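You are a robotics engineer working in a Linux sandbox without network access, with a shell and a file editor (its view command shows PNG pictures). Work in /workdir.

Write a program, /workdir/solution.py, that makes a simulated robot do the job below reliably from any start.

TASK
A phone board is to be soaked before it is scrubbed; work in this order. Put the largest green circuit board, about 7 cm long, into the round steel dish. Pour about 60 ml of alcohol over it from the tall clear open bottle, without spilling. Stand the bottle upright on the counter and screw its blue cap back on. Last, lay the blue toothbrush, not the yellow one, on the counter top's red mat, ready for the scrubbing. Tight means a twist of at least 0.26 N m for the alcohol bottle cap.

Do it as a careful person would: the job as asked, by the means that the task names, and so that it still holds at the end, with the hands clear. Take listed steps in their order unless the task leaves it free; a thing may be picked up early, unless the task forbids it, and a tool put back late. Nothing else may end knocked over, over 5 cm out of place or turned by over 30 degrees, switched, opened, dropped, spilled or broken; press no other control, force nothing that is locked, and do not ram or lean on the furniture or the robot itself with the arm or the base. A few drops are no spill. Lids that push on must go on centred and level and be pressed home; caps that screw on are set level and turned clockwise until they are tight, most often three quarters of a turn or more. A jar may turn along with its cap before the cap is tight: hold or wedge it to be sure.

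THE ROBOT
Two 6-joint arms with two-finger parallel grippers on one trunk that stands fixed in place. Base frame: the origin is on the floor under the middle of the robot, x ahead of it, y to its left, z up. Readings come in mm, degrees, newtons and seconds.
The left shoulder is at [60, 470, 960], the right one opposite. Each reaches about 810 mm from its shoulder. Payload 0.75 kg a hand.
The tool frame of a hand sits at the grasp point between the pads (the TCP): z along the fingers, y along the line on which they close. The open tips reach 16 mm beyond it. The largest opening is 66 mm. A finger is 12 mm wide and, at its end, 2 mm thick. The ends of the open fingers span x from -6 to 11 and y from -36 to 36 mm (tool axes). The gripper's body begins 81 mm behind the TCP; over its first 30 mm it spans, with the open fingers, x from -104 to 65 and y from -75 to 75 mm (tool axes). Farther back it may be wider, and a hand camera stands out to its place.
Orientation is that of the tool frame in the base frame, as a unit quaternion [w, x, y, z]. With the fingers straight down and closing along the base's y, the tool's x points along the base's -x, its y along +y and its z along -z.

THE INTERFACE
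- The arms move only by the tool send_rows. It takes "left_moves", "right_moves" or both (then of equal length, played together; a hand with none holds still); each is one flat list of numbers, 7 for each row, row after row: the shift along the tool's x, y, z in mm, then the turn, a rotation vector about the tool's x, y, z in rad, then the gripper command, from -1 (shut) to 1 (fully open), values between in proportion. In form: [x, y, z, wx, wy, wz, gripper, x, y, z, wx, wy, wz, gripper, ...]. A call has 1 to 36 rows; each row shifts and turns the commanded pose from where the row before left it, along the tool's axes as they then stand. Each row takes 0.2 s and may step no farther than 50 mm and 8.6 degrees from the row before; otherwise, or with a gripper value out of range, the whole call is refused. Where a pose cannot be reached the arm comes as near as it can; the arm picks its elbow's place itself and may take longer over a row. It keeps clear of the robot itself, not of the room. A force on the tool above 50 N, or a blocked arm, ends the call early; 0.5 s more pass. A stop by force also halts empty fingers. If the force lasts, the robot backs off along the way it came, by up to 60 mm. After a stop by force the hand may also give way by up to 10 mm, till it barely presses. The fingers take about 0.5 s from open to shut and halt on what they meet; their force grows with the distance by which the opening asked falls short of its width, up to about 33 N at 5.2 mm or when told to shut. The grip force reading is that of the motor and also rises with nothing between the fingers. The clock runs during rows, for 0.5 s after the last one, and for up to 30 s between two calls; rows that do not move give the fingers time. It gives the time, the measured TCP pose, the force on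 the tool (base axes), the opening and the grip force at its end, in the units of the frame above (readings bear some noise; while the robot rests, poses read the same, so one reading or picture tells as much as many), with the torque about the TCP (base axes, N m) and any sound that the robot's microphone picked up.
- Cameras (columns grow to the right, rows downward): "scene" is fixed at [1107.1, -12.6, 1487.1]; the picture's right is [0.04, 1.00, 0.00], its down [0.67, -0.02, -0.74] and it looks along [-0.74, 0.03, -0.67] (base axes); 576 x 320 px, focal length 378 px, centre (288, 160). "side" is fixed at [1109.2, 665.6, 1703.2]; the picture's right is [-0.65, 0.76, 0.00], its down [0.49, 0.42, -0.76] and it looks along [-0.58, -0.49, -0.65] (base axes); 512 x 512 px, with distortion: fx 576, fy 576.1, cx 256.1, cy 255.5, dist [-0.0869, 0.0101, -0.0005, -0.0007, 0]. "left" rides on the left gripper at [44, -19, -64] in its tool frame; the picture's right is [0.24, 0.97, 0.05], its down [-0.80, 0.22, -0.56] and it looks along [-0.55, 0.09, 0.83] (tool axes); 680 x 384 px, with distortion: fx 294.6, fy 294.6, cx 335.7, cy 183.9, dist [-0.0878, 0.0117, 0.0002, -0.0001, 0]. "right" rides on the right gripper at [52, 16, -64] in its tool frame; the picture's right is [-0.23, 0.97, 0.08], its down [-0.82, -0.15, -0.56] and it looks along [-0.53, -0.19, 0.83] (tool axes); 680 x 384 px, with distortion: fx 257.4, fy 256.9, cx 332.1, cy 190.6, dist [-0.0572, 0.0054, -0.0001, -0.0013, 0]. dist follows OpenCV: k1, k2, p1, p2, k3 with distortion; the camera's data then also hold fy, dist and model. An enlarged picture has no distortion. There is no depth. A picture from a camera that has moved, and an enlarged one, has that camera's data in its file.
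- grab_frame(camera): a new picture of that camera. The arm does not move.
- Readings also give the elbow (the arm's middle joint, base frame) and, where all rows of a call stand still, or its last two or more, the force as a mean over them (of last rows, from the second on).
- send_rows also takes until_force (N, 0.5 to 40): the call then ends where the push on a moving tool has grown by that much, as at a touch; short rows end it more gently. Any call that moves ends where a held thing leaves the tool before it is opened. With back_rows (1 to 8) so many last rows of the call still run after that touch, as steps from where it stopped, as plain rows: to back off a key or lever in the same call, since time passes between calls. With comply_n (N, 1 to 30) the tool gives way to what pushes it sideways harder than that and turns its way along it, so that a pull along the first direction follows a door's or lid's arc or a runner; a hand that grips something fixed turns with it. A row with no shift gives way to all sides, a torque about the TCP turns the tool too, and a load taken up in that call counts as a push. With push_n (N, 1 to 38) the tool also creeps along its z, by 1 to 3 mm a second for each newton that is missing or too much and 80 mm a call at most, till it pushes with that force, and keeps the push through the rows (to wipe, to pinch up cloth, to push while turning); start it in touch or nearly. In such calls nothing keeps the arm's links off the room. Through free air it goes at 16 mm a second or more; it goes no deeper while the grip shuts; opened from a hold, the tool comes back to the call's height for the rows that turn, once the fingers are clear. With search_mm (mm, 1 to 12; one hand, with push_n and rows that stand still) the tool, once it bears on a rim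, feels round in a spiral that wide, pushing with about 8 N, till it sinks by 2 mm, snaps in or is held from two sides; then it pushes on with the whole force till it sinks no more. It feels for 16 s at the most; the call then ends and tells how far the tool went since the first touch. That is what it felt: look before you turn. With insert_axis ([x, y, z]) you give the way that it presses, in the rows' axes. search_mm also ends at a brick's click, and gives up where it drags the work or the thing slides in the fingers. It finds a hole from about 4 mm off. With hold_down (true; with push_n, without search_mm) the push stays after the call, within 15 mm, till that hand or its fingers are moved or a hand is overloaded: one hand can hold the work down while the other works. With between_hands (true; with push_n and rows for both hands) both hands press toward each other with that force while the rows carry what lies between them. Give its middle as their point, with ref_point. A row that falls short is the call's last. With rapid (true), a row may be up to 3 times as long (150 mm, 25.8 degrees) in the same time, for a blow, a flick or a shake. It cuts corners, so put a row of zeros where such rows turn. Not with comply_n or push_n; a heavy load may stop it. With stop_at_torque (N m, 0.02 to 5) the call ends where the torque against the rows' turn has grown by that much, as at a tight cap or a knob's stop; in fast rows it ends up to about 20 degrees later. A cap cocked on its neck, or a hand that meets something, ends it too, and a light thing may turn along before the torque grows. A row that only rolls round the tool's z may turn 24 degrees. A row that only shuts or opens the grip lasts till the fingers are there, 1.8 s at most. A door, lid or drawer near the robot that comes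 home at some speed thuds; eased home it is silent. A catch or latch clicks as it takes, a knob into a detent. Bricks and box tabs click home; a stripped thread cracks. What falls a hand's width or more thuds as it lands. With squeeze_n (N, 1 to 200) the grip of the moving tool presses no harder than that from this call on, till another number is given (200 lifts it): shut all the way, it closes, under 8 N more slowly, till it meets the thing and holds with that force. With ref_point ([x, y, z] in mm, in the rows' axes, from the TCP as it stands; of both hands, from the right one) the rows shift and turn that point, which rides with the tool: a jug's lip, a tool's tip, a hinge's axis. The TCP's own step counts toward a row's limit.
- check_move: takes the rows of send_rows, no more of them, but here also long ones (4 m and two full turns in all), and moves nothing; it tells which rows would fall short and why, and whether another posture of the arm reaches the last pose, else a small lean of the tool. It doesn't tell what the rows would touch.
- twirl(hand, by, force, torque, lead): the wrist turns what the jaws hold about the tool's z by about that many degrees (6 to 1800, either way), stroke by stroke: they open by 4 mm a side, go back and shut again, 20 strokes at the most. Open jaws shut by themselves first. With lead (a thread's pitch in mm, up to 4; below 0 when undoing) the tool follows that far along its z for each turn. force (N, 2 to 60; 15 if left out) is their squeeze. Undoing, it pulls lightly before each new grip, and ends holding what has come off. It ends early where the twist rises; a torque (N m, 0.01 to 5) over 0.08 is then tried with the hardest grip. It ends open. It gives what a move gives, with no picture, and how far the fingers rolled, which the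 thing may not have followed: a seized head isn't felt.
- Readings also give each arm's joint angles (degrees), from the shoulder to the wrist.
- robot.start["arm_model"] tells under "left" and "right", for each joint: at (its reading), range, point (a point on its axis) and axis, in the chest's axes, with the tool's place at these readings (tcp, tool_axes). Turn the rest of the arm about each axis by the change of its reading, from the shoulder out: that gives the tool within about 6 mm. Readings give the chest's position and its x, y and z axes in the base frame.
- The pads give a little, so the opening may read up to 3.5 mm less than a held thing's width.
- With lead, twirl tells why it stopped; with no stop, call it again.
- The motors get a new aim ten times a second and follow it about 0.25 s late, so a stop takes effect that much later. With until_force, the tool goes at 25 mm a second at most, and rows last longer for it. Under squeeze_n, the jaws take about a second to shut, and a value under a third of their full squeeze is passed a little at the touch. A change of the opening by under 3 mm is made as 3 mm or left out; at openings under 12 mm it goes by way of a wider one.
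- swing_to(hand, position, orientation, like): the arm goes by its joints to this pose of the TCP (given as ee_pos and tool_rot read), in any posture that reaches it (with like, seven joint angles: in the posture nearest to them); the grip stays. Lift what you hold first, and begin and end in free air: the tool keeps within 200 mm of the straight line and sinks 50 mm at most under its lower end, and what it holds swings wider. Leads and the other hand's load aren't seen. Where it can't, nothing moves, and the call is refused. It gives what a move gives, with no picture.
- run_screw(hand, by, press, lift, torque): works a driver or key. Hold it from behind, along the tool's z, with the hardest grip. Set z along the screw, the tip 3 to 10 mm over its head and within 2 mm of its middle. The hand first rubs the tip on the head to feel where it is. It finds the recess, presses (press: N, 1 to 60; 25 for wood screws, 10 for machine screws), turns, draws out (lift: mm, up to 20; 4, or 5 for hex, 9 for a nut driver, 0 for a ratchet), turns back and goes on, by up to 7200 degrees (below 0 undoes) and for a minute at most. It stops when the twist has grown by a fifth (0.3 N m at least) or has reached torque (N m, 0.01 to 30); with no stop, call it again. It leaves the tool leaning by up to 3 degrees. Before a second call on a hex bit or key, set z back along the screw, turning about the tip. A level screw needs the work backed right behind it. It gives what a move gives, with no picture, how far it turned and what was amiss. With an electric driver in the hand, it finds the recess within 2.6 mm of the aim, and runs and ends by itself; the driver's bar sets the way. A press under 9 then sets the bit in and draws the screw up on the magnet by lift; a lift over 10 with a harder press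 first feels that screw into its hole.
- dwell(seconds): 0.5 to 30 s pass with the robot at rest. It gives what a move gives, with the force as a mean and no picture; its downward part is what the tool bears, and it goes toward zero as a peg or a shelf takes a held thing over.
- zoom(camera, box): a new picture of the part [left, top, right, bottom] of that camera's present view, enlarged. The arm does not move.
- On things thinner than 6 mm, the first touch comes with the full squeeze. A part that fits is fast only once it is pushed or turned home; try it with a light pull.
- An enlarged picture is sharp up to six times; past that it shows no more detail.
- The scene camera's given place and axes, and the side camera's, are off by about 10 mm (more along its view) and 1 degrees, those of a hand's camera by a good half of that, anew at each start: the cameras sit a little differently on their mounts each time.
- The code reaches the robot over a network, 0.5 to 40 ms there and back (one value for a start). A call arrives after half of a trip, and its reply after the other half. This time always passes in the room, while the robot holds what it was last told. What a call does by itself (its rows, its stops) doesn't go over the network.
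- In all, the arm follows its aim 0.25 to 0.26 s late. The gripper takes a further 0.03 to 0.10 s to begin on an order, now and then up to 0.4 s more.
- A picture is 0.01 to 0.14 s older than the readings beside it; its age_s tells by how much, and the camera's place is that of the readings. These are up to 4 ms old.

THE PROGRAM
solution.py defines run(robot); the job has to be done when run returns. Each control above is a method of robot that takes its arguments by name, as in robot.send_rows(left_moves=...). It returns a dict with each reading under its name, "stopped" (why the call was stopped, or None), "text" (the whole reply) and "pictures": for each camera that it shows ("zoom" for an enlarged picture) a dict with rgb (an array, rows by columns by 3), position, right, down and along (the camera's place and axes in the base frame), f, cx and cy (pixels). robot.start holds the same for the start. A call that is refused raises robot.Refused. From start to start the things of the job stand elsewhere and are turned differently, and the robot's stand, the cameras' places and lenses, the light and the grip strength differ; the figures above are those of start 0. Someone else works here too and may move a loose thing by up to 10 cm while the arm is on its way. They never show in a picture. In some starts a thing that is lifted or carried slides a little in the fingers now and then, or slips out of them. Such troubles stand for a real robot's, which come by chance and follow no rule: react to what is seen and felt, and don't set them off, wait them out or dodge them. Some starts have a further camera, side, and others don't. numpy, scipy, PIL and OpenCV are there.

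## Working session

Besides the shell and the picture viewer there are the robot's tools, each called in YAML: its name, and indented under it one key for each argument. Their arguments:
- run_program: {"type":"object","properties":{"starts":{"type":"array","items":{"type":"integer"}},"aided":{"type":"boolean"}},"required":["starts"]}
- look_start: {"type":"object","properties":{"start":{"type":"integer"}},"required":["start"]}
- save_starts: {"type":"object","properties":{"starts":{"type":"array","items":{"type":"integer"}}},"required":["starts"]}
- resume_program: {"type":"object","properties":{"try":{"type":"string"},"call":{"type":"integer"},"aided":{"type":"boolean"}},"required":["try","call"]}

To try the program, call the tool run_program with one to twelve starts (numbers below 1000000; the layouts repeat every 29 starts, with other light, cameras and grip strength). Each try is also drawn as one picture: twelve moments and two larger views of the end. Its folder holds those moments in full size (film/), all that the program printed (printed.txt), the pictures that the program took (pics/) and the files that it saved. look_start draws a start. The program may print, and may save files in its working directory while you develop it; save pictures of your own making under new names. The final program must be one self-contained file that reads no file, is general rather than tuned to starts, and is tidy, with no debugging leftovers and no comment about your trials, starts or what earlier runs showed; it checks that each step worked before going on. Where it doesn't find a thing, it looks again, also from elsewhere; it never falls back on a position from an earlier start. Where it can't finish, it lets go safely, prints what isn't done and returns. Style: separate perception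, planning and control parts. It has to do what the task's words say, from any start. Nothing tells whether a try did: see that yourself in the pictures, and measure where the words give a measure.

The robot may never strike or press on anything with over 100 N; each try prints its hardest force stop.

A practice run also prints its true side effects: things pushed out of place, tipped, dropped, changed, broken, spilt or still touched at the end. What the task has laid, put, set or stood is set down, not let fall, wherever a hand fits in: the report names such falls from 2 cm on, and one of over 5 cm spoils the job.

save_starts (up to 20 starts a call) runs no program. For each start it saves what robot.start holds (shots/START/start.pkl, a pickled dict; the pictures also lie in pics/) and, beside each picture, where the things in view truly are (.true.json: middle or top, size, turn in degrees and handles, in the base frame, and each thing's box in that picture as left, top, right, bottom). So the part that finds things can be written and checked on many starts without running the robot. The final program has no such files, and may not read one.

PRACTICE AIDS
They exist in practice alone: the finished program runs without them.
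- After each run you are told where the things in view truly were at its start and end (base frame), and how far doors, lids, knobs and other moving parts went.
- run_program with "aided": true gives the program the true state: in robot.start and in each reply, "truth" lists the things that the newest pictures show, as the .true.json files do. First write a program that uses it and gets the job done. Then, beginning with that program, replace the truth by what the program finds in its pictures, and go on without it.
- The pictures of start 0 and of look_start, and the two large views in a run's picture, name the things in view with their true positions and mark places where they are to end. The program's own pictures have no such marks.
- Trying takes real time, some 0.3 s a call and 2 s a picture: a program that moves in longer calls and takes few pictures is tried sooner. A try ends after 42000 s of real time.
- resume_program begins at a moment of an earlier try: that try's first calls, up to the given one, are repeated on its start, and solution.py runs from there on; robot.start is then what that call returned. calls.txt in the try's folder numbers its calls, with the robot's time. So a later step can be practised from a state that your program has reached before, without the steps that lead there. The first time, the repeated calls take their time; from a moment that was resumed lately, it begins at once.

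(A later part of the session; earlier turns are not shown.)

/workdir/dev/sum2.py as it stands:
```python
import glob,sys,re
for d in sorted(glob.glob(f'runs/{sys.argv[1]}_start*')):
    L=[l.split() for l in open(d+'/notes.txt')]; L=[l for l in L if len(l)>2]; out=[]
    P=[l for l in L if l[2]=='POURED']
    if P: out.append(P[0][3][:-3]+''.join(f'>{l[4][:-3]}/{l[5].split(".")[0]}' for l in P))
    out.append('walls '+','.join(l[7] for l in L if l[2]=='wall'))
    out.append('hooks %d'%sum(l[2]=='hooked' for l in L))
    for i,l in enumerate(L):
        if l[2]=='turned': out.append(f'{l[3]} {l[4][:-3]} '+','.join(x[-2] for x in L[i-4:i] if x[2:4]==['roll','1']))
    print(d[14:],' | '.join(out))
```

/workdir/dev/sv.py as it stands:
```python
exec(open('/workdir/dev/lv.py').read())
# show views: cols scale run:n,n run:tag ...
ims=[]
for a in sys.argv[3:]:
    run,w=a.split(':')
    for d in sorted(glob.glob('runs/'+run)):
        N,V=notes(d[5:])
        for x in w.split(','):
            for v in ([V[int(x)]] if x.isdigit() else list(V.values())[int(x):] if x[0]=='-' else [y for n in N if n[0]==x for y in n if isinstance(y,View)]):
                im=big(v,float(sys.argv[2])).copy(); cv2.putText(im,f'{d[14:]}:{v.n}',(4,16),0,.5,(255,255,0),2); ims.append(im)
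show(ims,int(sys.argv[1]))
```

run_program:
  starts: [200,201,202,203,204,205,206,207,208,209]

```text
start 200: the program ran to its end; ended at 418 s after 222 calls; force stops 0; side effects: none; picture: runs/040_start200/film.png
truly, at the start (base frame, mm): donor board middle [312.0, 278.0, 779.0], turned 61.0 degrees; steel wash dish middle [355.0, 61.0, 798.0], turned -42.0 degrees; alcohol bottle middle [460.0, -96.0, 851.0], turned 151.0 degrees; repair counter top [657.0, 147.0, 777.0], turned 92.0 degrees; old toothbrush middle [386.0, -282.0, 784.0], turned -129.0 degrees; red heat mat top [601.0, -103.0, 779.0], turned 100.0 degrees; alcohol bottle cap middle [380.0, -158.0, 785.0], turned 42.0 degrees; black glue cap middle [576.0, 136.0, 788.0], turned -88.0 degrees; black glue tube middle [577.0, 97.0, 783.0], turned -88.0 degrees; dispenser dish middle [643.0, -326.0, 875.0], slid to -0.0 (shut 0.0, open 5.0); star screwdriver middle [657.0, 78.0, 834.0], turned 92.0 degrees; clear glue cap middle [611.0, 137.0, 788.0], turned -88.0 degrees; hex screwdriver middle [655.0, 123.0, 834.0], turned 92.0 degrees; clear glue tube middle [612.0, 98.0, 783.0], turned -88.0 degrees; cross screwdriver middle [659.0, 52.0, 834.0], turned 92.0 degrees; tripoint screwdriver middle [659.0, 102.0, 834.0], turned 92.0 degrees
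truly, at the end (base frame, mm): donor board middle [361.0, 61.0, 783.0], turned 61.0 degrees; steel wash dish middle [355.0, 61.0, 798.0], turned -42.0 degrees; alcohol bottle middle [433.0, -53.0, 851.0], turned -179.0 degrees; repair counter top [657.0, 147.0, 777.0], turned 92.0 degrees; old toothbrush middle [600.0, -105.0, 786.0], turned -78.0 degrees; red heat mat top [601.0, -103.0, 779.0], turned 100.0 degrees; cell charger plug middle [602.0, 403.0, 810.0], turned 92.0 degrees; dispenser dish middle [643.0, -326.0, 875.0], slid to -0.0 (shut 0.0, open 5.0); UV lamp plug middle [599.0, 491.0, 810.0], turned 92.0 degrees; screen warmer plug middle [606.0, 314.0, 810.0], turned 92.0 degrees; alcohol bottle cap middle [433.0, -53.0, 920.0], turned -51.0 degrees; hot-air station plug middle [640.0, -414.0, 810.0], turned 92.0 degrees; sponge middle [591.0, -526.0, 793.0]; alcohol dispenser middle [643.0, -326.0, 822.0], turned 140.0 degrees; cell charger cord middle [677.0, 418.0, 797.0]
truly, parts that move: dispenser dish slides from 0 (shut) to 5 (open) mm: -0 at the start, -0 to -0 on the way, -0 at the end; motor drawer slides from 0 (shut) to 90 (open) mm: 0 at the start, 0 to 0 on the way, 0 at the end
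Poured 62 ml.
Done.

start 201: the program ran to its end; ended at 435 s after 233 calls; force stops 0; side effects: none; picture: runs/040_start201/film.png
truly, at the start (base frame, mm): donor board middle [388.0, 137.0, 773.0], turned -46.0 degrees; steel wash dish middle [350.0, -42.0, 792.0], turned -150.0 degrees; alcohol bottle middle [497.0, -183.0, 845.0], turned 105.0 degrees; repair counter top [666.0, 72.0, 771.0], turned 90.0 degrees; old toothbrush middle [393.0, -363.0, 778.0], turned -115.0 degrees; red heat mat top [612.0, -173.0, 773.0], turned 92.0 degrees; alcohol bottle cap middle [385.0, -220.0, 779.0], turned 94.0 degrees; dispenser dish middle [638.0, -400.0, 869.0], slid to -0.0 (shut 0.0, open 5.0); black glue cap middle [585.0, 64.0, 782.0], turned -90.0 degrees; black glue tube middle [585.0, 26.0, 777.0], turned -90.0 degrees; alcohol dispenser middle [638.0, -400.0, 816.0], turned 64.0 degrees; clear glue cap middle [620.0, 64.0, 782.0], turned -90.0 degrees; clear glue tube middle [620.0, 25.0, 777.0], turned -90.0 degrees; hex screwdriver middle [663.0, 45.0, 823.0], turned 90.0 degrees; tripoint screwdriver middle [666.0, 26.0, 823.0], turned 90.0 degrees; cross screwdriver middle [663.0, -19.0, 823.0], turned 90.0 degrees
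truly, at the end (base frame, mm): donor board middle [361.0, -44.0, 777.0], turned 50.0 degrees; steel wash dish middle [351.0, -41.0, 792.0], turned -150.0 degrees; alcohol bottle middle [446.0, -92.0, 845.0], turned 155.0 degrees; repair counter top [666.0, 72.0, 771.0], turned 90.0 degrees; old toothbrush middle [611.0, -176.0, 780.0], turned -87.0 degrees; red heat mat top [614.0, -172.0, 773.0], turned 93.0 degrees; earpiece drawer middle [641.0, 511.0, 935.0], slid to 0.0 (shut 0.0, open 90.0); alcohol bottle cap middle [446.0, -92.0, 914.0], turned -10.0 degrees; dispenser dish middle [638.0, -400.0, 869.0], slid to -0.0 (shut 0.0, open 5.0); motor drawer middle [641.0, 511.0, 886.0], slid to 0.0 (shut 0.0, open 90.0); UV lamp plug middle [622.0, 419.0, 804.0], turned 90.0 degrees; cell charger plug middle [622.0, 331.0, 804.0], turned 90.0 degrees; hot-air station plug middle [626.0, -488.0, 804.0], turned 90.0 degrees; alcohol dispenser middle [638.0, -400.0, 816.0], turned 64.0 degrees; shield drawer middle [641.0, 511.0, 837.0], slid to 0.0 (shut 0.0, open 90.0); usb drawer middle [641.0, 592.0, 886.0], slid to 0.0 (shut 0.0, open 90.0)
truly, parts that move: dispenser dish slides from 0 (shut) to 5 (open) mm: -0 at the start, -0 to -0 on the way, -0 at the end; earpiece drawer slides from 0 (shut) to 90 (open) mm: 0 at the start, 0 to 0 on the way, 0 at the end; motor drawer slides from 0 (shut) to 90 (open) mm: 0 at the start, 0 to 0 on the way, 0 at the end; shield drawer slides from 0 (shut) to 90 (open) mm: 0 at the start, 0 to 0 on the way, 0 at the end; usb drawer slides from 0 (shut) to 90 (open) mm: 0 at the start, 0 to 0 on the way, 0 at the end; sim tray drawer slides from 0 (shut) to 90 (open) mm: 0 at the start, 0 to 0 on the way, 0 at the end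; memory drawer slides from 0 (shut) to 90 (open) mm: 0 at the start, 0 to 0 on the way, 0 at the end
Poured 62 ml.
Done.

start 202: the program ran to its end; ended at 416 s after 218 calls; force stops 0; side effects: none; picture: runs/040_start202/film.png
truly, at the start (base frame, mm): donor board middle [378.0, 241.0, 787.0], turned 43.0 degrees; steel wash dish middle [362.0, -23.0, 807.0], turned -21.0 degrees; alcohol bottle middle [395.0, -160.0, 860.0], turned -57.0 degrees; repair counter top [639.0, 24.0, 786.0], turned 86.0 degrees; old toothbrush middle [364.0, -445.0, 793.0], turned -156.0 degrees; red heat mat top [565.0, -212.0, 787.0], turned 85.0 degrees; alcohol bottle cap middle [342.0, -246.0, 794.0], turned 77.0 degrees; black glue cap middle [557.0, 27.0, 798.0], turned -94.0 degrees; black glue tube middle [554.0, -16.0, 793.0], turned -94.0 degrees; clear glue cap middle [592.0, 24.0, 798.0], turned -94.0 degrees; clear glue tube middle [589.0, -19.0, 793.0], turned -94.0 degrees; hex screwdriver middle [634.0, -1.0, 840.0], turned 86.0 degrees; star screwdriver middle [630.0, -44.0, 840.0], turned 86.0 degrees; tripoint screwdriver middle [635.0, -21.0, 840.0], turned 86.0 degrees; cross screwdriver middle [629.0, -68.0, 840.0], turned 86.0 degrees; screwdriver block middle [633.0, -33.0, 806.0], turned 86.0 degrees
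truly, at the end (base frame, mm): donor board middle [370.0, -29.0, 791.0], turned 36.0 degrees; steel wash dish middle [362.0, -23.0, 807.0], turned -21.0 degrees; alcohol bottle middle [319.0, -133.0, 860.0], turned -46.0 degrees; repair counter top [639.0, 24.0, 786.0], turned 86.0 degrees; old toothbrush middle [559.0, -212.0, 795.0], turned 86.0 degrees; red heat mat top [565.0, -212.0, 787.0], turned 86.0 degrees; alcohol bottle cap middle [319.0, -133.0, 929.0], turned -38.0 degrees; dispenser dish middle [580.0, -448.0, 884.0], slid to -0.0 (shut 0.0, open 5.0); hot-air station plug middle [556.0, -531.0, 818.0], turned 86.0 degrees; alcohol dispenser middle [580.0, -448.0, 831.0], turned 109.0 degrees; UV lamp plug middle [621.0, 373.0, 818.0], turned 86.0 degrees; cell charger plug middle [614.0, 285.0, 818.0], turned 86.0 degrees; flux tub lid middle [611.0, -371.0, 816.0], turned 78.0 degrees; flux tub middle [611.0, -371.0, 802.0], turned 78.0 degrees; sponge middle [505.0, -636.0, 802.0]; screen warmer plug middle [607.0, 196.0, 818.0], turned 86.0 degrees
truly, parts that move: dispenser dish slides from 0 (shut) to 5 (open) mm: -0 at the start, -0 to -0 on the way, -0 at the end
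Poured 62 ml.
Done.

start 203: the program ran to its end; ended at 415 s after 225 calls; force stops 0; side effects: none; picture: runs/040_start203/film.png
truly, at the start (base frame, mm): donor board middle [444.0, 333.0, 784.0], turned -119.0 degrees; steel wash dish middle [511.0, -4.0, 803.0], turned 31.0 degrees; alcohol bottle middle [395.0, -82.0, 856.0], turned 21.0 degrees; repair counter top [699.0, 156.0, 782.0], turned 94.0 degrees; old toothbrush middle [413.0, -293.0, 789.0], turned -108.0 degrees; red heat mat top [659.0, -93.0, 784.0], turned 96.0 degrees; alcohol bottle cap middle [436.0, -152.0, 790.0], turned 58.0 degrees; black glue cap middle [618.0, 144.0, 794.0], turned -86.0 degrees; black glue tube middle [621.0, 104.0, 789.0], turned -86.0 degrees; clear glue cap middle [653.0, 146.0, 794.0], turned -86.0 degrees; clear glue tube middle [656.0, 106.0, 789.0], turned -86.0 degrees; hex screwdriver middle [698.0, 127.0, 831.0], turned 94.0 degrees; cross screwdriver middle [702.0, 66.0, 831.0], turned 94.0 degrees; tripoint screwdriver middle [702.0, 109.0, 831.0], turned 94.0 degrees; star screwdriver middle [703.0, 89.0, 831.0], turned 94.0 degrees; screwdriver block middle [701.0, 98.0, 801.0], turned 94.0 degrees
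truly, at the end (base frame, mm): donor board middle [506.0, 7.0, 788.0], turned 161.0 degrees; steel wash dish middle [509.0, -2.0, 803.0], turned 30.0 degrees; alcohol bottle middle [408.0, -40.0, 856.0], turned -9.0 degrees; repair counter top [699.0, 156.0, 782.0], turned 94.0 degrees; old toothbrush middle [658.0, -90.0, 791.0], turned -84.0 degrees; red heat mat top [659.0, -93.0, 784.0], turned 96.0 degrees; earpiece drawer middle [645.0, 593.0, 946.0], slid to 0.0 (shut 0.0, open 90.0); cell charger plug middle [638.0, 411.0, 815.0], turned 94.0 degrees; alcohol bottle cap middle [408.0, -40.0, 926.0], turned -70.0 degrees; UV lamp plug middle [632.0, 499.0, 815.0], turned 94.0 degrees; screen warmer plug middle [644.0, 322.0, 815.0], turned 94.0 degrees; dispenser dish middle [697.0, -317.0, 881.0], slid to -0.0 (shut 0.0, open 5.0); shield drawer middle [645.0, 593.0, 848.0], slid to 0.0 (shut 0.0, open 90.0); hot-air station plug middle [696.0, -405.0, 815.0], turned 94.0 degrees; sponge middle [659.0, -500.0, 799.0]
truly, parts that move: earpiece drawer slides from 0 (shut) to 90 (open) mm: 0 at the start, 0 to 0 on the way, 0 at the end; shield drawer slides from 0 (shut) to 90 (open) mm: 0 at the start, 0 to 0 on the way, 0 at the end; dispenser dish slides from 0 (shut) to 5 (open) mm: -0 at the start, -0 to -0 on the way, -0 at the end; sprung contact pins slides from 0 (shut) to 3 (open) mm: -0 at the start, -0 to -0 on the way, -0 at the end; sim tray drawer slides from 0 (shut) to 90 (open) mm: 0 at the start, 0 to 0 on the way, 0 at the end
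Poured 63 ml.
Done.

start 204: the program ran to its end; ended at 476 s after 243 calls; force stops 0; side effects: none; picture: runs/040_start204/film.png
truly, at the start (base frame, mm): donor board middle [438.0, 235.0, 785.0], turned 117.0 degrees; steel wash dish middle [388.0, 133.0, 804.0], turned 37.0 degrees; alcohol bottle middle [375.0, -55.0, 857.0], turned 100.0 degrees; repair counter top [637.0, 100.0, 783.0], turned 85.0 degrees; old toothbrush middle [435.0, -432.0, 790.0], turned -89.0 degrees; red heat mat top [553.0, -133.0, 785.0], turned 86.0 degrees; alcohol bottle cap middle [333.0, -186.0, 791.0], turned 134.0 degrees; black glue cap middle [556.0, 103.0, 795.0], turned -95.0 degrees; black glue tube middle [552.0, 60.0, 790.0], turned -95.0 degrees; dispenser dish middle [562.0, -358.0, 881.0], slid to -0.0 (shut 0.0, open 5.0); clear glue cap middle [590.0, 100.0, 795.0], turned -95.0 degrees; hex screwdriver middle [632.0, 73.0, 834.0], turned 85.0 degrees; clear glue tube middle [587.0, 57.0, 790.0], turned -95.0 degrees; tripoint screwdriver middle [633.0, 54.0, 834.0], turned 85.0 degrees; screen warmer plug middle [608.0, 272.0, 816.0], turned 85.0 degrees; star screwdriver middle [631.0, 33.0, 834.0], turned 85.0 degrees
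truly, at the end (base frame, mm): donor board middle [380.0, 39.0, 789.0], turned 109.0 degrees; steel wash dish middle [372.0, 36.0, 804.0], turned 38.0 degrees; alcohol bottle middle [321.0, -65.0, 857.0], turned 130.0 degrees; repair counter top [637.0, 100.0, 783.0], turned 85.0 degrees; old toothbrush middle [549.0, -134.0, 792.0], turned -94.0 degrees; red heat mat top [553.0, -133.0, 785.0], turned 86.0 degrees; dispenser dish middle [562.0, -358.0, 881.0], slid to -0.0 (shut 0.0, open 5.0); hot-air station plug middle [547.0, -454.0, 816.0], turned 85.0 degrees; alcohol dispenser middle [562.0, -358.0, 828.0], turned 112.0 degrees; sponge middle [500.0, -547.0, 799.0]; alcohol bottle cap middle [321.0, -65.0, 926.0], turned 22.0 degrees; cell charger plug middle [616.0, 361.0, 816.0], turned 85.0 degrees; UV lamp plug middle [624.0, 449.0, 816.0], turned 85.0 degrees; screen warmer plug middle [608.0, 272.0, 816.0], turned 85.0 degrees; flux tub lid middle [605.0, -294.0, 813.0], turned 97.0 degrees; flux tub middle [605.0, -294.0, 799.0], turned 97.0 degrees
truly, parts that move: dispenser dish slides from 0 (shut) to 5 (open) mm: -0 at the start, -0 to -0 on the way, -0 at the end
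Trouble: the dish isn't where it was.
Trouble: the right arm doesn't reach.
Poured 59 ml.
Done.

start 205: the program ran to its end; ended at 436 s after 235 calls; force stops 0; side effects: none; picture: runs/040_start205/film.png
truly, at the start (base frame, mm): donor board middle [347.0, 354.0, 779.0], turned 123.0 degrees; steel wash dish middle [450.0, 104.0, 799.0], turned 74.0 degrees; alcohol bottle middle [417.0, -85.0, 851.0], turned -177.0 degrees; repair counter top [646.0, 172.0, 778.0], turned 94.0 degrees; old toothbrush middle [467.0, -425.0, 785.0], turned -110.0 degrees; red heat mat top [611.0, -74.0, 779.0], turned 94.0 degrees; alcohol bottle cap middle [401.0, -155.0, 785.0], turned 63.0 degrees; dispenser dish middle [644.0, -293.0, 876.0], slid to -0.0 (shut 0.0, open 5.0); alcohol dispenser middle [644.0, -293.0, 822.0], turned 105.0 degrees; black glue cap middle [565.0, 160.0, 789.0], turned -86.0 degrees; black glue tube middle [568.0, 119.0, 784.0], turned -86.0 degrees; flux tub lid middle [680.0, -222.0, 807.0], turned 94.0 degrees; toothbrush middle [673.0, -70.0, 787.0], turned 95.0 degrees; cross screwdriver middle [650.0, 82.0, 828.0], turned 94.0 degrees; flux tub middle [680.0, -222.0, 793.0], turned 94.0 degrees; star screwdriver middle [651.0, 103.0, 828.0], turned 94.0 degrees
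truly, at the end (base frame, mm): donor board middle [455.0, 111.0, 783.0], turned 119.0 degrees; steel wash dish middle [449.0, 104.0, 799.0], turned 74.0 degrees; alcohol bottle middle [371.0, -45.0, 851.0], turned -161.0 degrees; repair counter top [646.0, 172.0, 778.0], turned 94.0 degrees; old toothbrush middle [611.0, -73.0, 787.0], turned -84.0 degrees; red heat mat top [613.0, -73.0, 779.0], turned 94.0 degrees; earpiece drawer middle [588.0, 608.0, 941.0], slid to 0.0 (shut 0.0, open 90.0); cell charger plug middle [583.0, 426.0, 810.0], turned 94.0 degrees; screen warmer plug middle [589.0, 337.0, 810.0], turned 94.0 degrees; UV lamp plug middle [576.0, 514.0, 810.0], turned 94.0 degrees; motor drawer middle [588.0, 608.0, 892.0], slid to 0.0 (shut 0.0, open 90.0); dispenser dish middle [644.0, -293.0, 876.0], slid to -0.0 (shut 0.0, open 5.0); alcohol bottle cap middle [371.0, -45.0, 921.0], turned -55.0 degrees; sponge middle [587.0, -502.0, 794.0]; ringer drawer middle [582.0, 689.0, 941.0], slid to -0.0 (shut 0.0, open 90.0); shield drawer middle [588.0, 608.0, 843.0], slid to 0.0 (shut 0.0, open 90.0)
truly, parts that move: dispenser dish slides from 0 (shut) to 5 (open) mm: -0 at the start, -0 to -0 on the way, -0 at the end; earpiece drawer slides from 0 (shut) to 90 (open) mm: 0 at the start, 0 to 0 on the way, 0 at the end; motor drawer slides from 0 (shut) to 90 (open) mm: 0 at the start, 0 to 0 on the way, 0 at the end; ringer drawer slides from 0 (shut) to 90 (open) mm: -0 at the start, -0 to -0 on the way, -0 at the end; shield drawer slides from 0 (shut) to 90 (open) mm: 0 at the start, 0 to 0 on the way, 0 at the end; sim tray drawer slides from 0 (shut) to 90 (open) mm: 0 at the start, 0 to 0 on the way, 0 at the end
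Poured 55 ml.
Done.

start 206: the program ran to its end; ended at 694 s after 250 calls; force stops 0; side effects: none; picture: runs/040_start206/film.png
truly, at the start (base frame, mm): donor board middle [277.0, 267.0, 776.0], turned 163.0 degrees; steel wash dish middle [344.0, 123.0, 795.0], turned 56.0 degrees; alcohol bottle middle [479.0, -58.0, 848.0], turned 166.0 degrees; repair counter top [616.0, 217.0, 774.0], turned 96.0 degrees; old toothbrush middle [425.0, -191.0, 781.0], turned -153.0 degrees; red heat mat top [584.0, -32.0, 775.0], turned 99.0 degrees; alcohol bottle cap middle [358.0, -105.0, 782.0], turned 149.0 degrees; black glue cap middle [535.0, 201.0, 785.0], turned -84.0 degrees; black glue tube middle [539.0, 162.0, 780.0], turned -84.0 degrees; hex screwdriver middle [616.0, 191.0, 828.0], turned 96.0 degrees; star screwdriver middle [620.0, 148.0, 828.0], turned 96.0 degrees; tripoint screwdriver middle [620.0, 172.0, 828.0], turned 96.0 degrees; clear glue cap middle [570.0, 205.0, 785.0], turned -84.0 degrees; cross screwdriver middle [622.0, 124.0, 828.0], turned 96.0 degrees; clear glue tube middle [574.0, 166.0, 780.0], turned -84.0 degrees; screen warmer plug middle [555.0, 381.0, 806.0], turned 96.0 degrees
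truly, at the end (base frame, mm): donor board middle [344.0, 131.0, 779.0], turned 159.0 degrees; steel wash dish middle [344.0, 124.0, 795.0], turned 55.0 degrees; alcohol bottle middle [371.0, -4.0, 848.0], turned -175.0 degrees; repair counter top [616.0, 217.0, 774.0], turned 96.0 degrees; old toothbrush middle [425.0, -191.0, 781.0], turned -153.0 degrees; red heat mat top [584.0, -32.0, 775.0], turned 99.0 degrees; screen warmer plug middle [555.0, 381.0, 806.0], turned 96.0 degrees; cell charger plug middle [546.0, 469.0, 806.0], turned 96.0 degrees; earpiece drawer middle [547.0, 651.0, 937.0], slid to -0.0 (shut 0.0, open 90.0); UV lamp plug middle [537.0, 557.0, 806.0], turned 96.0 degrees; sponge middle [565.0, -466.0, 790.0]; motor drawer middle [547.0, 651.0, 888.0], slid to 0.0 (shut 0.0, open 90.0); dispenser dish middle [636.0, -257.0, 872.0], slid to -0.0 (shut 0.0, open 5.0); hot-air station plug middle [633.0, -344.0, 806.0], turned 96.0 degrees; shield drawer middle [547.0, 651.0, 839.0], slid to 0.0 (shut 0.0, open 90.0); black glue cap middle [535.0, 201.0, 785.0], turned -84.0 degrees
truly, parts that move: earpiece drawer slides from 0 (shut) to 90 (open) mm: -0 at the start, -0 to -0 on the way, -0 at the end; motor drawer slides from 0 (shut) to 90 (open) mm: 0 at the start, 0 to 0 on the way, 0 at the end; shield drawer slides from 0 (shut) to 90 (open) mm: 0 at the start, 0 to 0 on the way, 0 at the end; ringer drawer slides from 0 (shut) to 90 (open) mm: 0 at the start, 0 to 0 on the way, 0 at the end; dispenser dish slides from 0 (shut) to 5 (open) mm: -0 at the start, -0 to -0 on the way, -0 at the end; sprung contact pins slides from 0 (shut) to 3 (open) mm: -0 at the start, -0 to -0 on the way, -0 at the end
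Trouble: the board isn't where it was.
Poured 60 ml.
Trouble: the cap isn't on the bottle.
Trouble: neither hand could work with the bottle where it stood.
Trouble: neither hand could work with the bottle where it stood.
Trouble: neither hand could work with the bottle where it stood.
Trouble: neither hand could work with the bottle where it stood.
Trouble: neither hand could work with the bottle where it stood.
Trouble: neither hand could work with the bottle where it stood.
Trouble: neither hand could work with the bottle where it stood.
Not done: screw its cap on; lay the blue toothbrush on the mat.

start 207: the program ran to its end; ended at 417 s after 230 calls; force stops 0; side effects: none; picture: runs/040_start207/film.png
truly, at the start (base frame, mm): donor board middle [450.0, 180.0, 784.0], turned -161.0 degrees; steel wash dish middle [454.0, 6.0, 803.0], turned 53.0 degrees; alcohol bottle middle [373.0, -103.0, 856.0], turned -159.0 degrees; repair counter top [681.0, 102.0, 782.0], turned 85.0 degrees; old toothbrush middle [487.0, -399.0, 789.0], turned -115.0 degrees; red heat mat top [604.0, -133.0, 784.0], turned 86.0 degrees; black glue cap middle [599.0, 107.0, 795.0], turned -95.0 degrees; black glue tube middle [596.0, 62.0, 790.0], turned -95.0 degrees; alcohol bottle cap middle [389.0, -180.0, 790.0], turned 41.0 degrees; clear glue cap middle [634.0, 104.0, 795.0], turned -95.0 degrees; clear glue tube middle [630.0, 59.0, 790.0], turned -95.0 degrees; star screwdriver middle [672.0, 33.0, 839.0], turned 85.0 degrees; hex screwdriver middle [676.0, 78.0, 839.0], turned 85.0 degrees; cross screwdriver middle [670.0, 8.0, 838.0], turned 85.0 degrees; tripoint screwdriver middle [677.0, 57.0, 838.0], turned 85.0 degrees; screwdriver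 block middle [674.0, 44.0, 804.0], turned 85.0 degrees
truly, at the end (base frame, mm): donor board middle [450.0, 14.0, 788.0], turned 170.0 degrees; steel wash dish middle [452.0, 7.0, 803.0], turned 53.0 degrees; alcohol bottle middle [362.0, -72.0, 856.0], turned -173.0 degrees; repair counter top [681.0, 102.0, 782.0], turned 85.0 degrees; old toothbrush middle [600.0, -133.0, 791.0], turned -93.0 degrees; red heat mat top [604.0, -133.0, 784.0], turned 86.0 degrees; dispenser dish middle [609.0, -361.0, 881.0], slid to -0.0 (shut 0.0, open 5.0); hot-air station plug middle [595.0, -453.0, 815.0], turned 85.0 degrees; alcohol bottle cap middle [362.0, -72.0, 926.0], turned -87.0 degrees; sponge middle [525.0, -554.0, 799.0]; alcohol dispenser middle [609.0, -361.0, 827.0], turned 126.0 degrees; cell charger plug middle [658.0, 363.0, 815.0], turned 85.0 degrees; UV lamp plug middle [665.0, 451.0, 815.0], turned 85.0 degrees; screen warmer plug middle [650.0, 274.0, 815.0], turned 85.0 degrees; flux tub lid middle [653.0, -293.0, 812.0], turned 85.0 degrees; flux tub middle [653.0, -293.0, 798.0], turned 85.0 degrees
truly, parts that move: dispenser dish slides from 0 (shut) to 5 (open) mm: -0 at the start, -0 to -0 on the way, -0 at the end
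Poured 59 ml.
Done.

start 208: the program ran to its end; ended at 438 s after 235 calls; force stops 0; side effects: none; picture: runs/040_start208/film.png
truly, at the start (base frame, mm): donor board middle [453.0, 247.0, 775.0], turned 62.0 degrees; steel wash dish middle [458.0, -1.0, 794.0], turned -87.0 degrees; alcohol bottle middle [445.0, -113.0, 847.0], turned 131.0 degrees; repair counter top [706.0, 26.0, 773.0], turned 86.0 degrees; old toothbrush middle [562.0, -422.0, 780.0], turned -87.0 degrees; red heat mat top [638.0, -213.0, 775.0], turned 86.0 degrees; alcohol bottle cap middle [419.0, -258.0, 781.0], turned 118.0 degrees; dispenser dish middle [645.0, -447.0, 872.0], slid to -0.0 (shut 0.0, open 5.0); black glue cap middle [625.0, 24.0, 785.0], turned -94.0 degrees
truly, at the end (base frame, mm): donor board middle [464.0, 2.0, 779.0], turned 100.0 degrees; steel wash dish middle [458.0, -1.0, 794.0], turned -87.0 degrees; alcohol bottle middle [404.0, -137.0, 847.0], turned 135.0 degrees; repair counter top [706.0, 26.0, 773.0], turned 86.0 degrees; old toothbrush middle [633.0, -214.0, 782.0], turned -94.0 degrees; red heat mat top [638.0, -213.0, 775.0], turned 86.0 degrees; alcohol bottle cap middle [404.0, -137.0, 917.0], turned -21.0 degrees; dispenser dish middle [645.0, -447.0, 872.0], slid to -0.0 (shut 0.0, open 5.0); alcohol dispenser middle [645.0, -447.0, 818.0], turned 43.0 degrees; hot-air station plug middle [629.0, -530.0, 806.0], turned 86.0 degrees; UV lamp plug middle [685.0, 374.0, 806.0], turned 86.0 degrees; cell charger plug middle [679.0, 287.0, 806.0], turned 86.0 degrees; flux tub lid middle [684.0, -372.0, 803.0], turned 89.0 degrees; sponge middle [583.0, -630.0, 789.0]
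truly, parts that move: dispenser dish slides from 0 (shut) to 5 (open) mm: -0 at the start, -0 to -0 on the way, -0 at the end
Poured 62 ml.
Trouble: the brush isn't where it was.
Done.

start 209: the program ran to its end; ended at 420 s after 224 calls; force stops 0; side effects: none; picture: runs/040_start209/film.png
truly, at the start (base frame, mm): donor board middle [338.0, 303.0, 788.0], turned -3.0 degrees; steel wash dish middle [350.0, 53.0, 807.0], turned -69.0 degrees; alcohol bottle middle [395.0, -61.0, 860.0], turned -174.0 degrees; repair counter top [639.0, 144.0, 786.0], turned 94.0 degrees; old toothbrush middle [488.0, -214.0, 793.0], turned -56.0 degrees; red heat mat top [603.0, -102.0, 788.0], turned 94.0 degrees; alcohol bottle cap middle [392.0, -169.0, 794.0], turned 91.0 degrees; black glue cap middle [558.0, 137.0, 799.0], turned -86.0 degrees; black glue tube middle [561.0, 92.0, 793.0], turned -86.0 degrees; clear glue cap middle [593.0, 139.0, 799.0], turned -86.0 degrees; clear glue tube middle [596.0, 94.0, 793.0], turned -86.0 degrees; hex screwdriver middle [638.0, 117.0, 838.0], turned 94.0 degrees; tripoint screwdriver middle [642.0, 98.0, 838.0], turned 94.0 degrees; star screwdriver middle [644.0, 74.0, 838.0], turned 94.0 degrees; cross screwdriver middle [644.0, 53.0, 838.0], turned 94.0 degrees; screwdriver block middle [642.0, 86.0, 805.0], turned 94.0 degrees
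truly, at the end (base frame, mm): donor board middle [354.0, 45.0, 792.0], turned -11.0 degrees; steel wash dish middle [350.0, 53.0, 807.0], turned -69.0 degrees; alcohol bottle middle [408.0, -53.0, 860.0], turned -151.0 degrees; repair counter top [639.0, 144.0, 786.0], turned 94.0 degrees; old toothbrush middle [601.0, -100.0, 795.0], turned -88.0 degrees; red heat mat top [603.0, -102.0, 788.0], turned 94.0 degrees; earpiece drawer middle [585.0, 581.0, 950.0], slid to 0.0 (shut 0.0, open 90.0); cell charger plug middle [578.0, 399.0, 819.0], turned 94.0 degrees; UV lamp plug middle [572.0, 487.0, 819.0], turned 94.0 degrees; motor drawer middle [585.0, 581.0, 901.0], slid to 0.0 (shut 0.0, open 90.0); screen warmer plug middle [584.0, 310.0, 819.0], turned 94.0 degrees; dispenser dish middle [638.0, -330.0, 884.0], slid to -0.0 (shut 0.0, open 5.0); ringer drawer middle [580.0, 662.0, 950.0], slid to 0.0 (shut 0.0, open 90.0); alcohol bottle cap middle [408.0, -53.0, 929.0], turned -15.0 degrees; shield drawer middle [585.0, 581.0, 852.0], slid to 0.0 (shut 0.0, open 90.0); hot-air station plug middle [636.0, -417.0, 819.0], turned 94.0 degrees
truly, parts that move: earpiece drawer slides from 0 (shut) to 90 (open) mm: 0 at the start, 0 to 0 on the way, 0 at the end; motor drawer slides from 0 (shut) to 90 (open) mm: 0 at the start, 0 to 0 on the way, 0 at the end; ringer drawer slides from 0 (shut) to 90 (open) mm: 0 at the start, 0 to 0 on the way, 0 at the end; shield drawer slides from 0 (shut) to 90 (open) mm: 0 at the start, 0 to 0 on the way, 0 at the end; usb drawer slides from 0 (shut) to 90 (open) mm: 0 at the start, 0 to 0 on the way, 0 at the end; sim tray drawer slides from 0 (shut) to 90 (open) mm: 0 at the start, 0 to 0 on the way, 0 at the end;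 dispenser dish slides from 0 (shut) to 5 (open) mm: -0 at the start, -0 to -0 on the way, -0 at the end
Poured 62 ml.
Done.
```

```bash
cd /workdir && export OMP_NUM_THREADS=1 && python dev/sum2.py 040; sed -n '/step screw_cap_on/,$p' runs/040_start206/notes.txt | grep -v "roll 1 " | cut -c1-140 | head -60; grep -B8 -A3 "doesn't reach" runs/040_start204/notes.txt | cut -c1-140
```

```text
200 125>91/98>63/None | walls 1.21,0.97,0.01 | hooks 1 | True 292 0.05,0.19,0.44,0.61
201 155>113/112>91/93 | walls 1.27,1.26,0.87 | hooks 1 | True 279 0.16,0.33,0.43,0.65
202 156>114/112>96/94 | walls 0.84,1.18,1.07 | hooks 1 | True 275 0.06,0.24,0.46,0.65
203 166>127/124>104/103 | walls 1.46,1.52,1.30 | hooks 1 | True 283 0.09,0.10,0.31,0.53
204 172>134/157>113/113 | walls 1.19,1.42,1.20 | hooks 1 | True 272 0.05,0.16,0.40,0.58
205 158>121/112>99/102 | walls 1.17,0.96,1.28 | hooks 1 | True 272 0.07,0.17,0.40,0.60
206 143>105/107>82/84 | walls 1.49,1.56,1.21 | hooks 1 | True 265 0.41,0.41,0.44,0.44
207 165>125/122>105/105 | walls 1.18,1.20,1.01 | hooks 1 | True 279 0.11,0.09,0.29,0.60
208 165>126/128>105/103 | walls 1.37,1.52,1.45 | hooks 1 | True 278 0.05,0.26,0.40,0.60
209 136>100/100>74/None | walls 1.53,1.22,0.00 | hooks 1 | True 278 0.17,0.19,0.44,0.58
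141 294.9 step screw_cap_on 
145 305.3 confirm cap 0.65 1.00 [-0.2 -0.8  0. ] 0.00 V145
147 307.1 confirm cap 0.64 1.00 [0.2 0.  0. ] 0.00 V147
150 311.8 creep 0 [-0.4  0.  -0.6] 0.19
151 314.2 hold cap 28.30
155 325.4 confirm bottle inf 0.94 [-0.5 -1.2  0. ] 0.00 V155
157 327.2 confirm bottle inf 0.93 [0.  0.1 0.1] 0.00 V157
160 331.9 creep 0 [ 0.8 -0.4  0. ] 0.24
161 333.9 hold bottle 53.20
164 341.9 fingers cap 0.97 [-0.9 -1.   3.3] [-0.  0.  0.] V164
167 346.6 creep 0 [ 0.5 -0.7 -0.8] 0.33
168 346.6 neck 0.67 [ 0.2 -0.1  0. ] V168
172 353.4 creep 0 [ 0.  -0.3 -0.2] 0.07
175 360.3 hooked [-0.9  0.5 -9.9] 
176 361.6 touch 0 [-1.3  0.1 -1. ] 3.50
177 363.0 touch 2 [-1.2  0.1 -1. ] 2.90
178 364.3 touch 4 [-1.3  0.1 -1.1] 5.20
179 365.3 seated [ -1.2   0.2 -10.1] 
180 365.3 rise 1.00 [ 0.1 -0.3 -0.3] V180
181 366.5 regrip [ 1.9 -0.8  1.5] 0.15 
182 368.9 hold cap 28.10
184 376.1 roll 320.00 100.80 [366.1  -3.4 926.5] 27.90 -0.35 stopped in row 28 (right hand): the torque grew by the amount asked; the comman
192 383.6 turned True 265.30 
196 387.9 share blue 0.72 V196
196 387.9 TROUBLE the cap isn't on the bottle Trouble
204 403.6 locate cap 2 0.24 0.24 [ 460.7 -147.2  771. ] 0.00
206 408.7 locate cap 3 0.39 0.36 [257.8 106.4 771. ] 0.00
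206 408.7 confirm cap -0.23 0.32 [10.6  9.3  0. ] 0.00 V206
231 455.6 locate cap 12 0.50 0.54 [714.9  11.1 771. ] 0.00
236 470.9 stand inf 0
236 470.9 stand inf 0
236 470.9 stand inf 0
236 470.9 stand inf 0
236 470.9 stand inf 0
236 470.9 stand inf 0
236 470.9 stand inf 0
236 470.9 stand inf 0
236 470.9 stand inf 0
236 470.9 stand inf 0
236 470.9 stand inf 0
236 470.9 stand inf 0
236 470.9 stand inf 0
236 470.9 stand inf 0
236 470.9 stand inf 0
236 470.9 stand inf 0
236 470.9 TROUBLE neither hand could work with the bottle where it stood Trouble
238 503.7 stand inf 0
238 503.7 stand inf 0
238 503.7 stand inf 0
238 503.7 stand inf 0
238 503.7 stand inf 0
238 503.7 stand inf 0
238 503.7 stand inf 0
238 503.7 stand inf 0
238 503.7 stand inf 0
238 503.7 stand inf 0
238 503.7 stand inf 0
238 503.7 stand inf 0
238 503.7 stand inf 0
238 503.7 stand inf 0
89 188.2 step pour_alcohol 
90 194.3 stand 9.25 16
92 206.2 confirm bottle inf 0.98 [0.1 0.  0.3] 0.00 V92
94 208.0 confirm bottle inf 0.98 [-0.1 -0.2 -0. ] 0.00 V94
97 212.6 creep 0 [-0.3 -0.1 -0. ] 0.30
98 214.5 hold bottle 51.80
99 214.5 fingers bottle 0.79 [0. 0. 0.] [0. 0. 0.] V99
101 219.6 fingers bottle 0.88 [19.8 -0.9  3.7] [ 0.2 -8.4 -0.6] V101
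102 221.7 TROUBLE the right arm doesn't reach Trouble
105 224.7 fingers bottle 0.85 [0. 0. 0.] [0. 0. 0.] V105
107 230.7 fingers bottle 0.91 [ 8.5  2.2 -2.5] [ 0.1 -1.  -0.2] V107
110 236.4 level V110 [452.   -8.1 792.3]
```

```bash
cd /workdir && export OMP_NUM_THREADS=1 && grep "share blue" runs/0[34][0-9]_start*/notes.txt | awk '{printf "%s ", $5}'; echo; sed -n '/roll 320/,/share blue/p' runs/040_start206/notes.txt | cut -c1-120; sed -n '/roll 320/,/share blue/p' runs/040_start205/notes.txt | cut -c1-120; sed -n '/step pour/,/step screw/p' runs/040_start204/notes.txt | cut -c1-120 | tail -32;  sed -n '/step pour/,/step screw/p' runs/040_start205/notes.txt | cut -c1-120 | grep -E "fingers|POURED|top"; python dev/sv.py 2 1.2 040_start206:196,206 040_start205:share
```

```text
1.00 1.00 1.00 1.00 1.00 1.00 1.00 1.00 1.00 1.00 1.00 1.00 1.00 1.00 1.00 1.00 1.00 1.00 1.00 1.00 1.00 1.00 1.00 1.00 0.98 1.00 0.87 1.00 1.00 1.00 1.00 1.00 1.00 1.00 1.00 1.00 1.00 1.00 0.72 1.00 1.00 1.00 1.00 
184 376.1 roll 320.00 100.80 [366.1  -3.4 926.5] 27.90 -0.35 stopped in row 28 (right hand): the torque grew by the amou
185 377.0 roll 1 100.80 [366.1  -3.4 926.6] 27.90 -0.20 None
186 378.0 roll 1 101.10 [366.1  -3.4 926.6] 27.90 0.06 None
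187 378.9 roll 1 101.20 [366.1  -3.4 926.6] 27.90 0.19 None
188 379.9 roll 1 101.70 [366.   -3.4 926.6] 27.90 0.39 None
189 380.8 roll 1 102.70 [365.8  -3.4 926.6] 27.90 0.41 None
190 381.8 roll 1 103.60 [365.6  -3.5 926.6] 27.90 0.41 None
191 382.7 roll 1 104.30 [365.7  -3.5 926.6] 27.90 0.44 None
192 383.6 roll 1 105.30 [365.1  -4.  926.8] 27.90 0.44 None
192 383.6 turned True 265.30 
196 387.9 share blue 0.72 V196
113 239.4 confirm dish inf 0.98 [-0.7 -0.8  0. ] 0.00 V113
113 239.4 fingers bottle 0.68 [-3.3 -4.8  0.6] [-0.2 -0.7  0.4] V113
116 245.2 fingers bottle 1.00 [ 3.5  5.2 -0.7] [ 0.2  0.4 -0.6] V116
117 245.2 confirm dish inf 0.99 [0.1 0.1 0. ] 0.00 V117
117 245.2 fingers bottle 0.91 [-1.5  0.2  3.2] [-0.1  1.3  0.3] V117
119 252.8 top 86.04 86.04 
122 262.3 fingers bottle 0.84 [-1.7 -0.6 -2.8] [ 0.1 -4.8 -0.3] V122
124 264.4 level V124 [455.1  -7.4 796.5]
124 264.4 wall 0.87 86.80 157.14 1.45 1.42 
124 264.4 POURED 172.41 134.36 157.14 86.04 11.00 
126 267.6 fingers bottle 0.84 [0. 0. 0.] [0. 0. 0.] V126
127 267.6 confirm dish inf 0.96 [-0.3 -0.1  0. ] 0.00 V127
127 267.6 fingers bottle 0.61 [ 0.4 -4.2  0.2] [-0.3  3.1  0.5] V127
130 273.3 fingers bottle 1.00 [ 2.6  4.1 -0.7] [ 0.1  0.5 -0.1] V130
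131 273.3 confirm dish inf 0.98 [0.1 0.1 0. ] 0.00 V131
131 273.3 fingers bottle 0.82 [0. 0. 0.] [0. 0. 0.] V131
133 282.6 top 91.02 90.93 
136 292.4 fingers bottle 0.93 [0. 0. 0.] [0. 0. 0.] V136
137 292.4 level V137 [453.6  -7.8 795.6]
137 292.4 wall 0.88 86.80 113.79 1.23 1.20 
137 292.4 POURED 157.14 113.11 113.79 90.93 36.50 
137 292.4 step stand_bottle 
139 296.7 fingers bottle 0.93 [0. 0. 0.] [0. 0. 0.] V139
139 296.7 stand 11.85 16
141 308.4 fingers bottle 1.00 [ 4.5  0.9 -0.6] [-0.   0.8  0. ] V141
145 314.5 creep 0 [ 0.2 -0.5  0.1] 0.23
146 316.1 touch 0 [-0.4  0.1  0.2] 4.30
147 317.4 touch 2 [-0.4  0.2 -1.6] 4.70
148 318.7 touch 4 [-0.3  0.5 -2.2] 5.00
149 320.2 touch 6 [ 0.2  1.  -2.3] 6.90
153 324.8 confirm bottle inf 0.97 [-2.   8.4  0.3] 0.00 V153
153 324.8 step screw_cap_on 
90 179.6 fingers bottle 0.86 [0. 0. 0.] [0. 0. 0.] V90
92 184.1 fingers bottle 0.88 [0. 0. 0.] [0. 0. 0.] V92
97 192.9 fingers bottle 0.93 [ 1.5 -0.6  0.7] [ 0.1 -2.1 -0.3] V97
98 192.9 fingers bottle 0.52 [0. 0. 0.] [0. 0. 0.] V98
101 198.8 fingers bottle 0.85 [0. 0. 0.] [0. 0. 0.] V101
102 198.8 fingers bottle 0.79 [0. 0. 0.] [0. 0. 0.] V102
103 204.8 top 87.47 87.32 
106 214.5 fingers bottle 0.88 [-0.9 -0.1  7.4] [-0.  -1.3  0. ] V106
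108 216.4 POURED 158.13 121.52 112.31 87.32 11.00 
110 219.6 fingers bottle 0.83 [0. 0. 0.] [0. 0. 0.] V110
111 219.6 fingers bottle 0.40 [0. 0. 0.] [0. 0. 0.] V111
114 225.5 fingers bottle 0.87 [2.1 0.5 0.8] [-0.2 -3.9  0.4] V114
115 225.5 fingers bottle 0.88 [0. 0. 0.] [0. 0. 0.] V115
117 231.1 top 88.44 88.25 
120 240.9 fingers bottle 0.94 [0. 0. 0.] [0. 0. 0.] V120
122 242.6 POURED 112.31 99.66 102.95 88.25 1.50 
124 246.5 fingers bottle 0.93 [0. 0. 0.] [0. 0. 0.] V124
126 253.7 fingers bottle 0.89 [0. 0. 0.] [0. 0. 0.] V126
```

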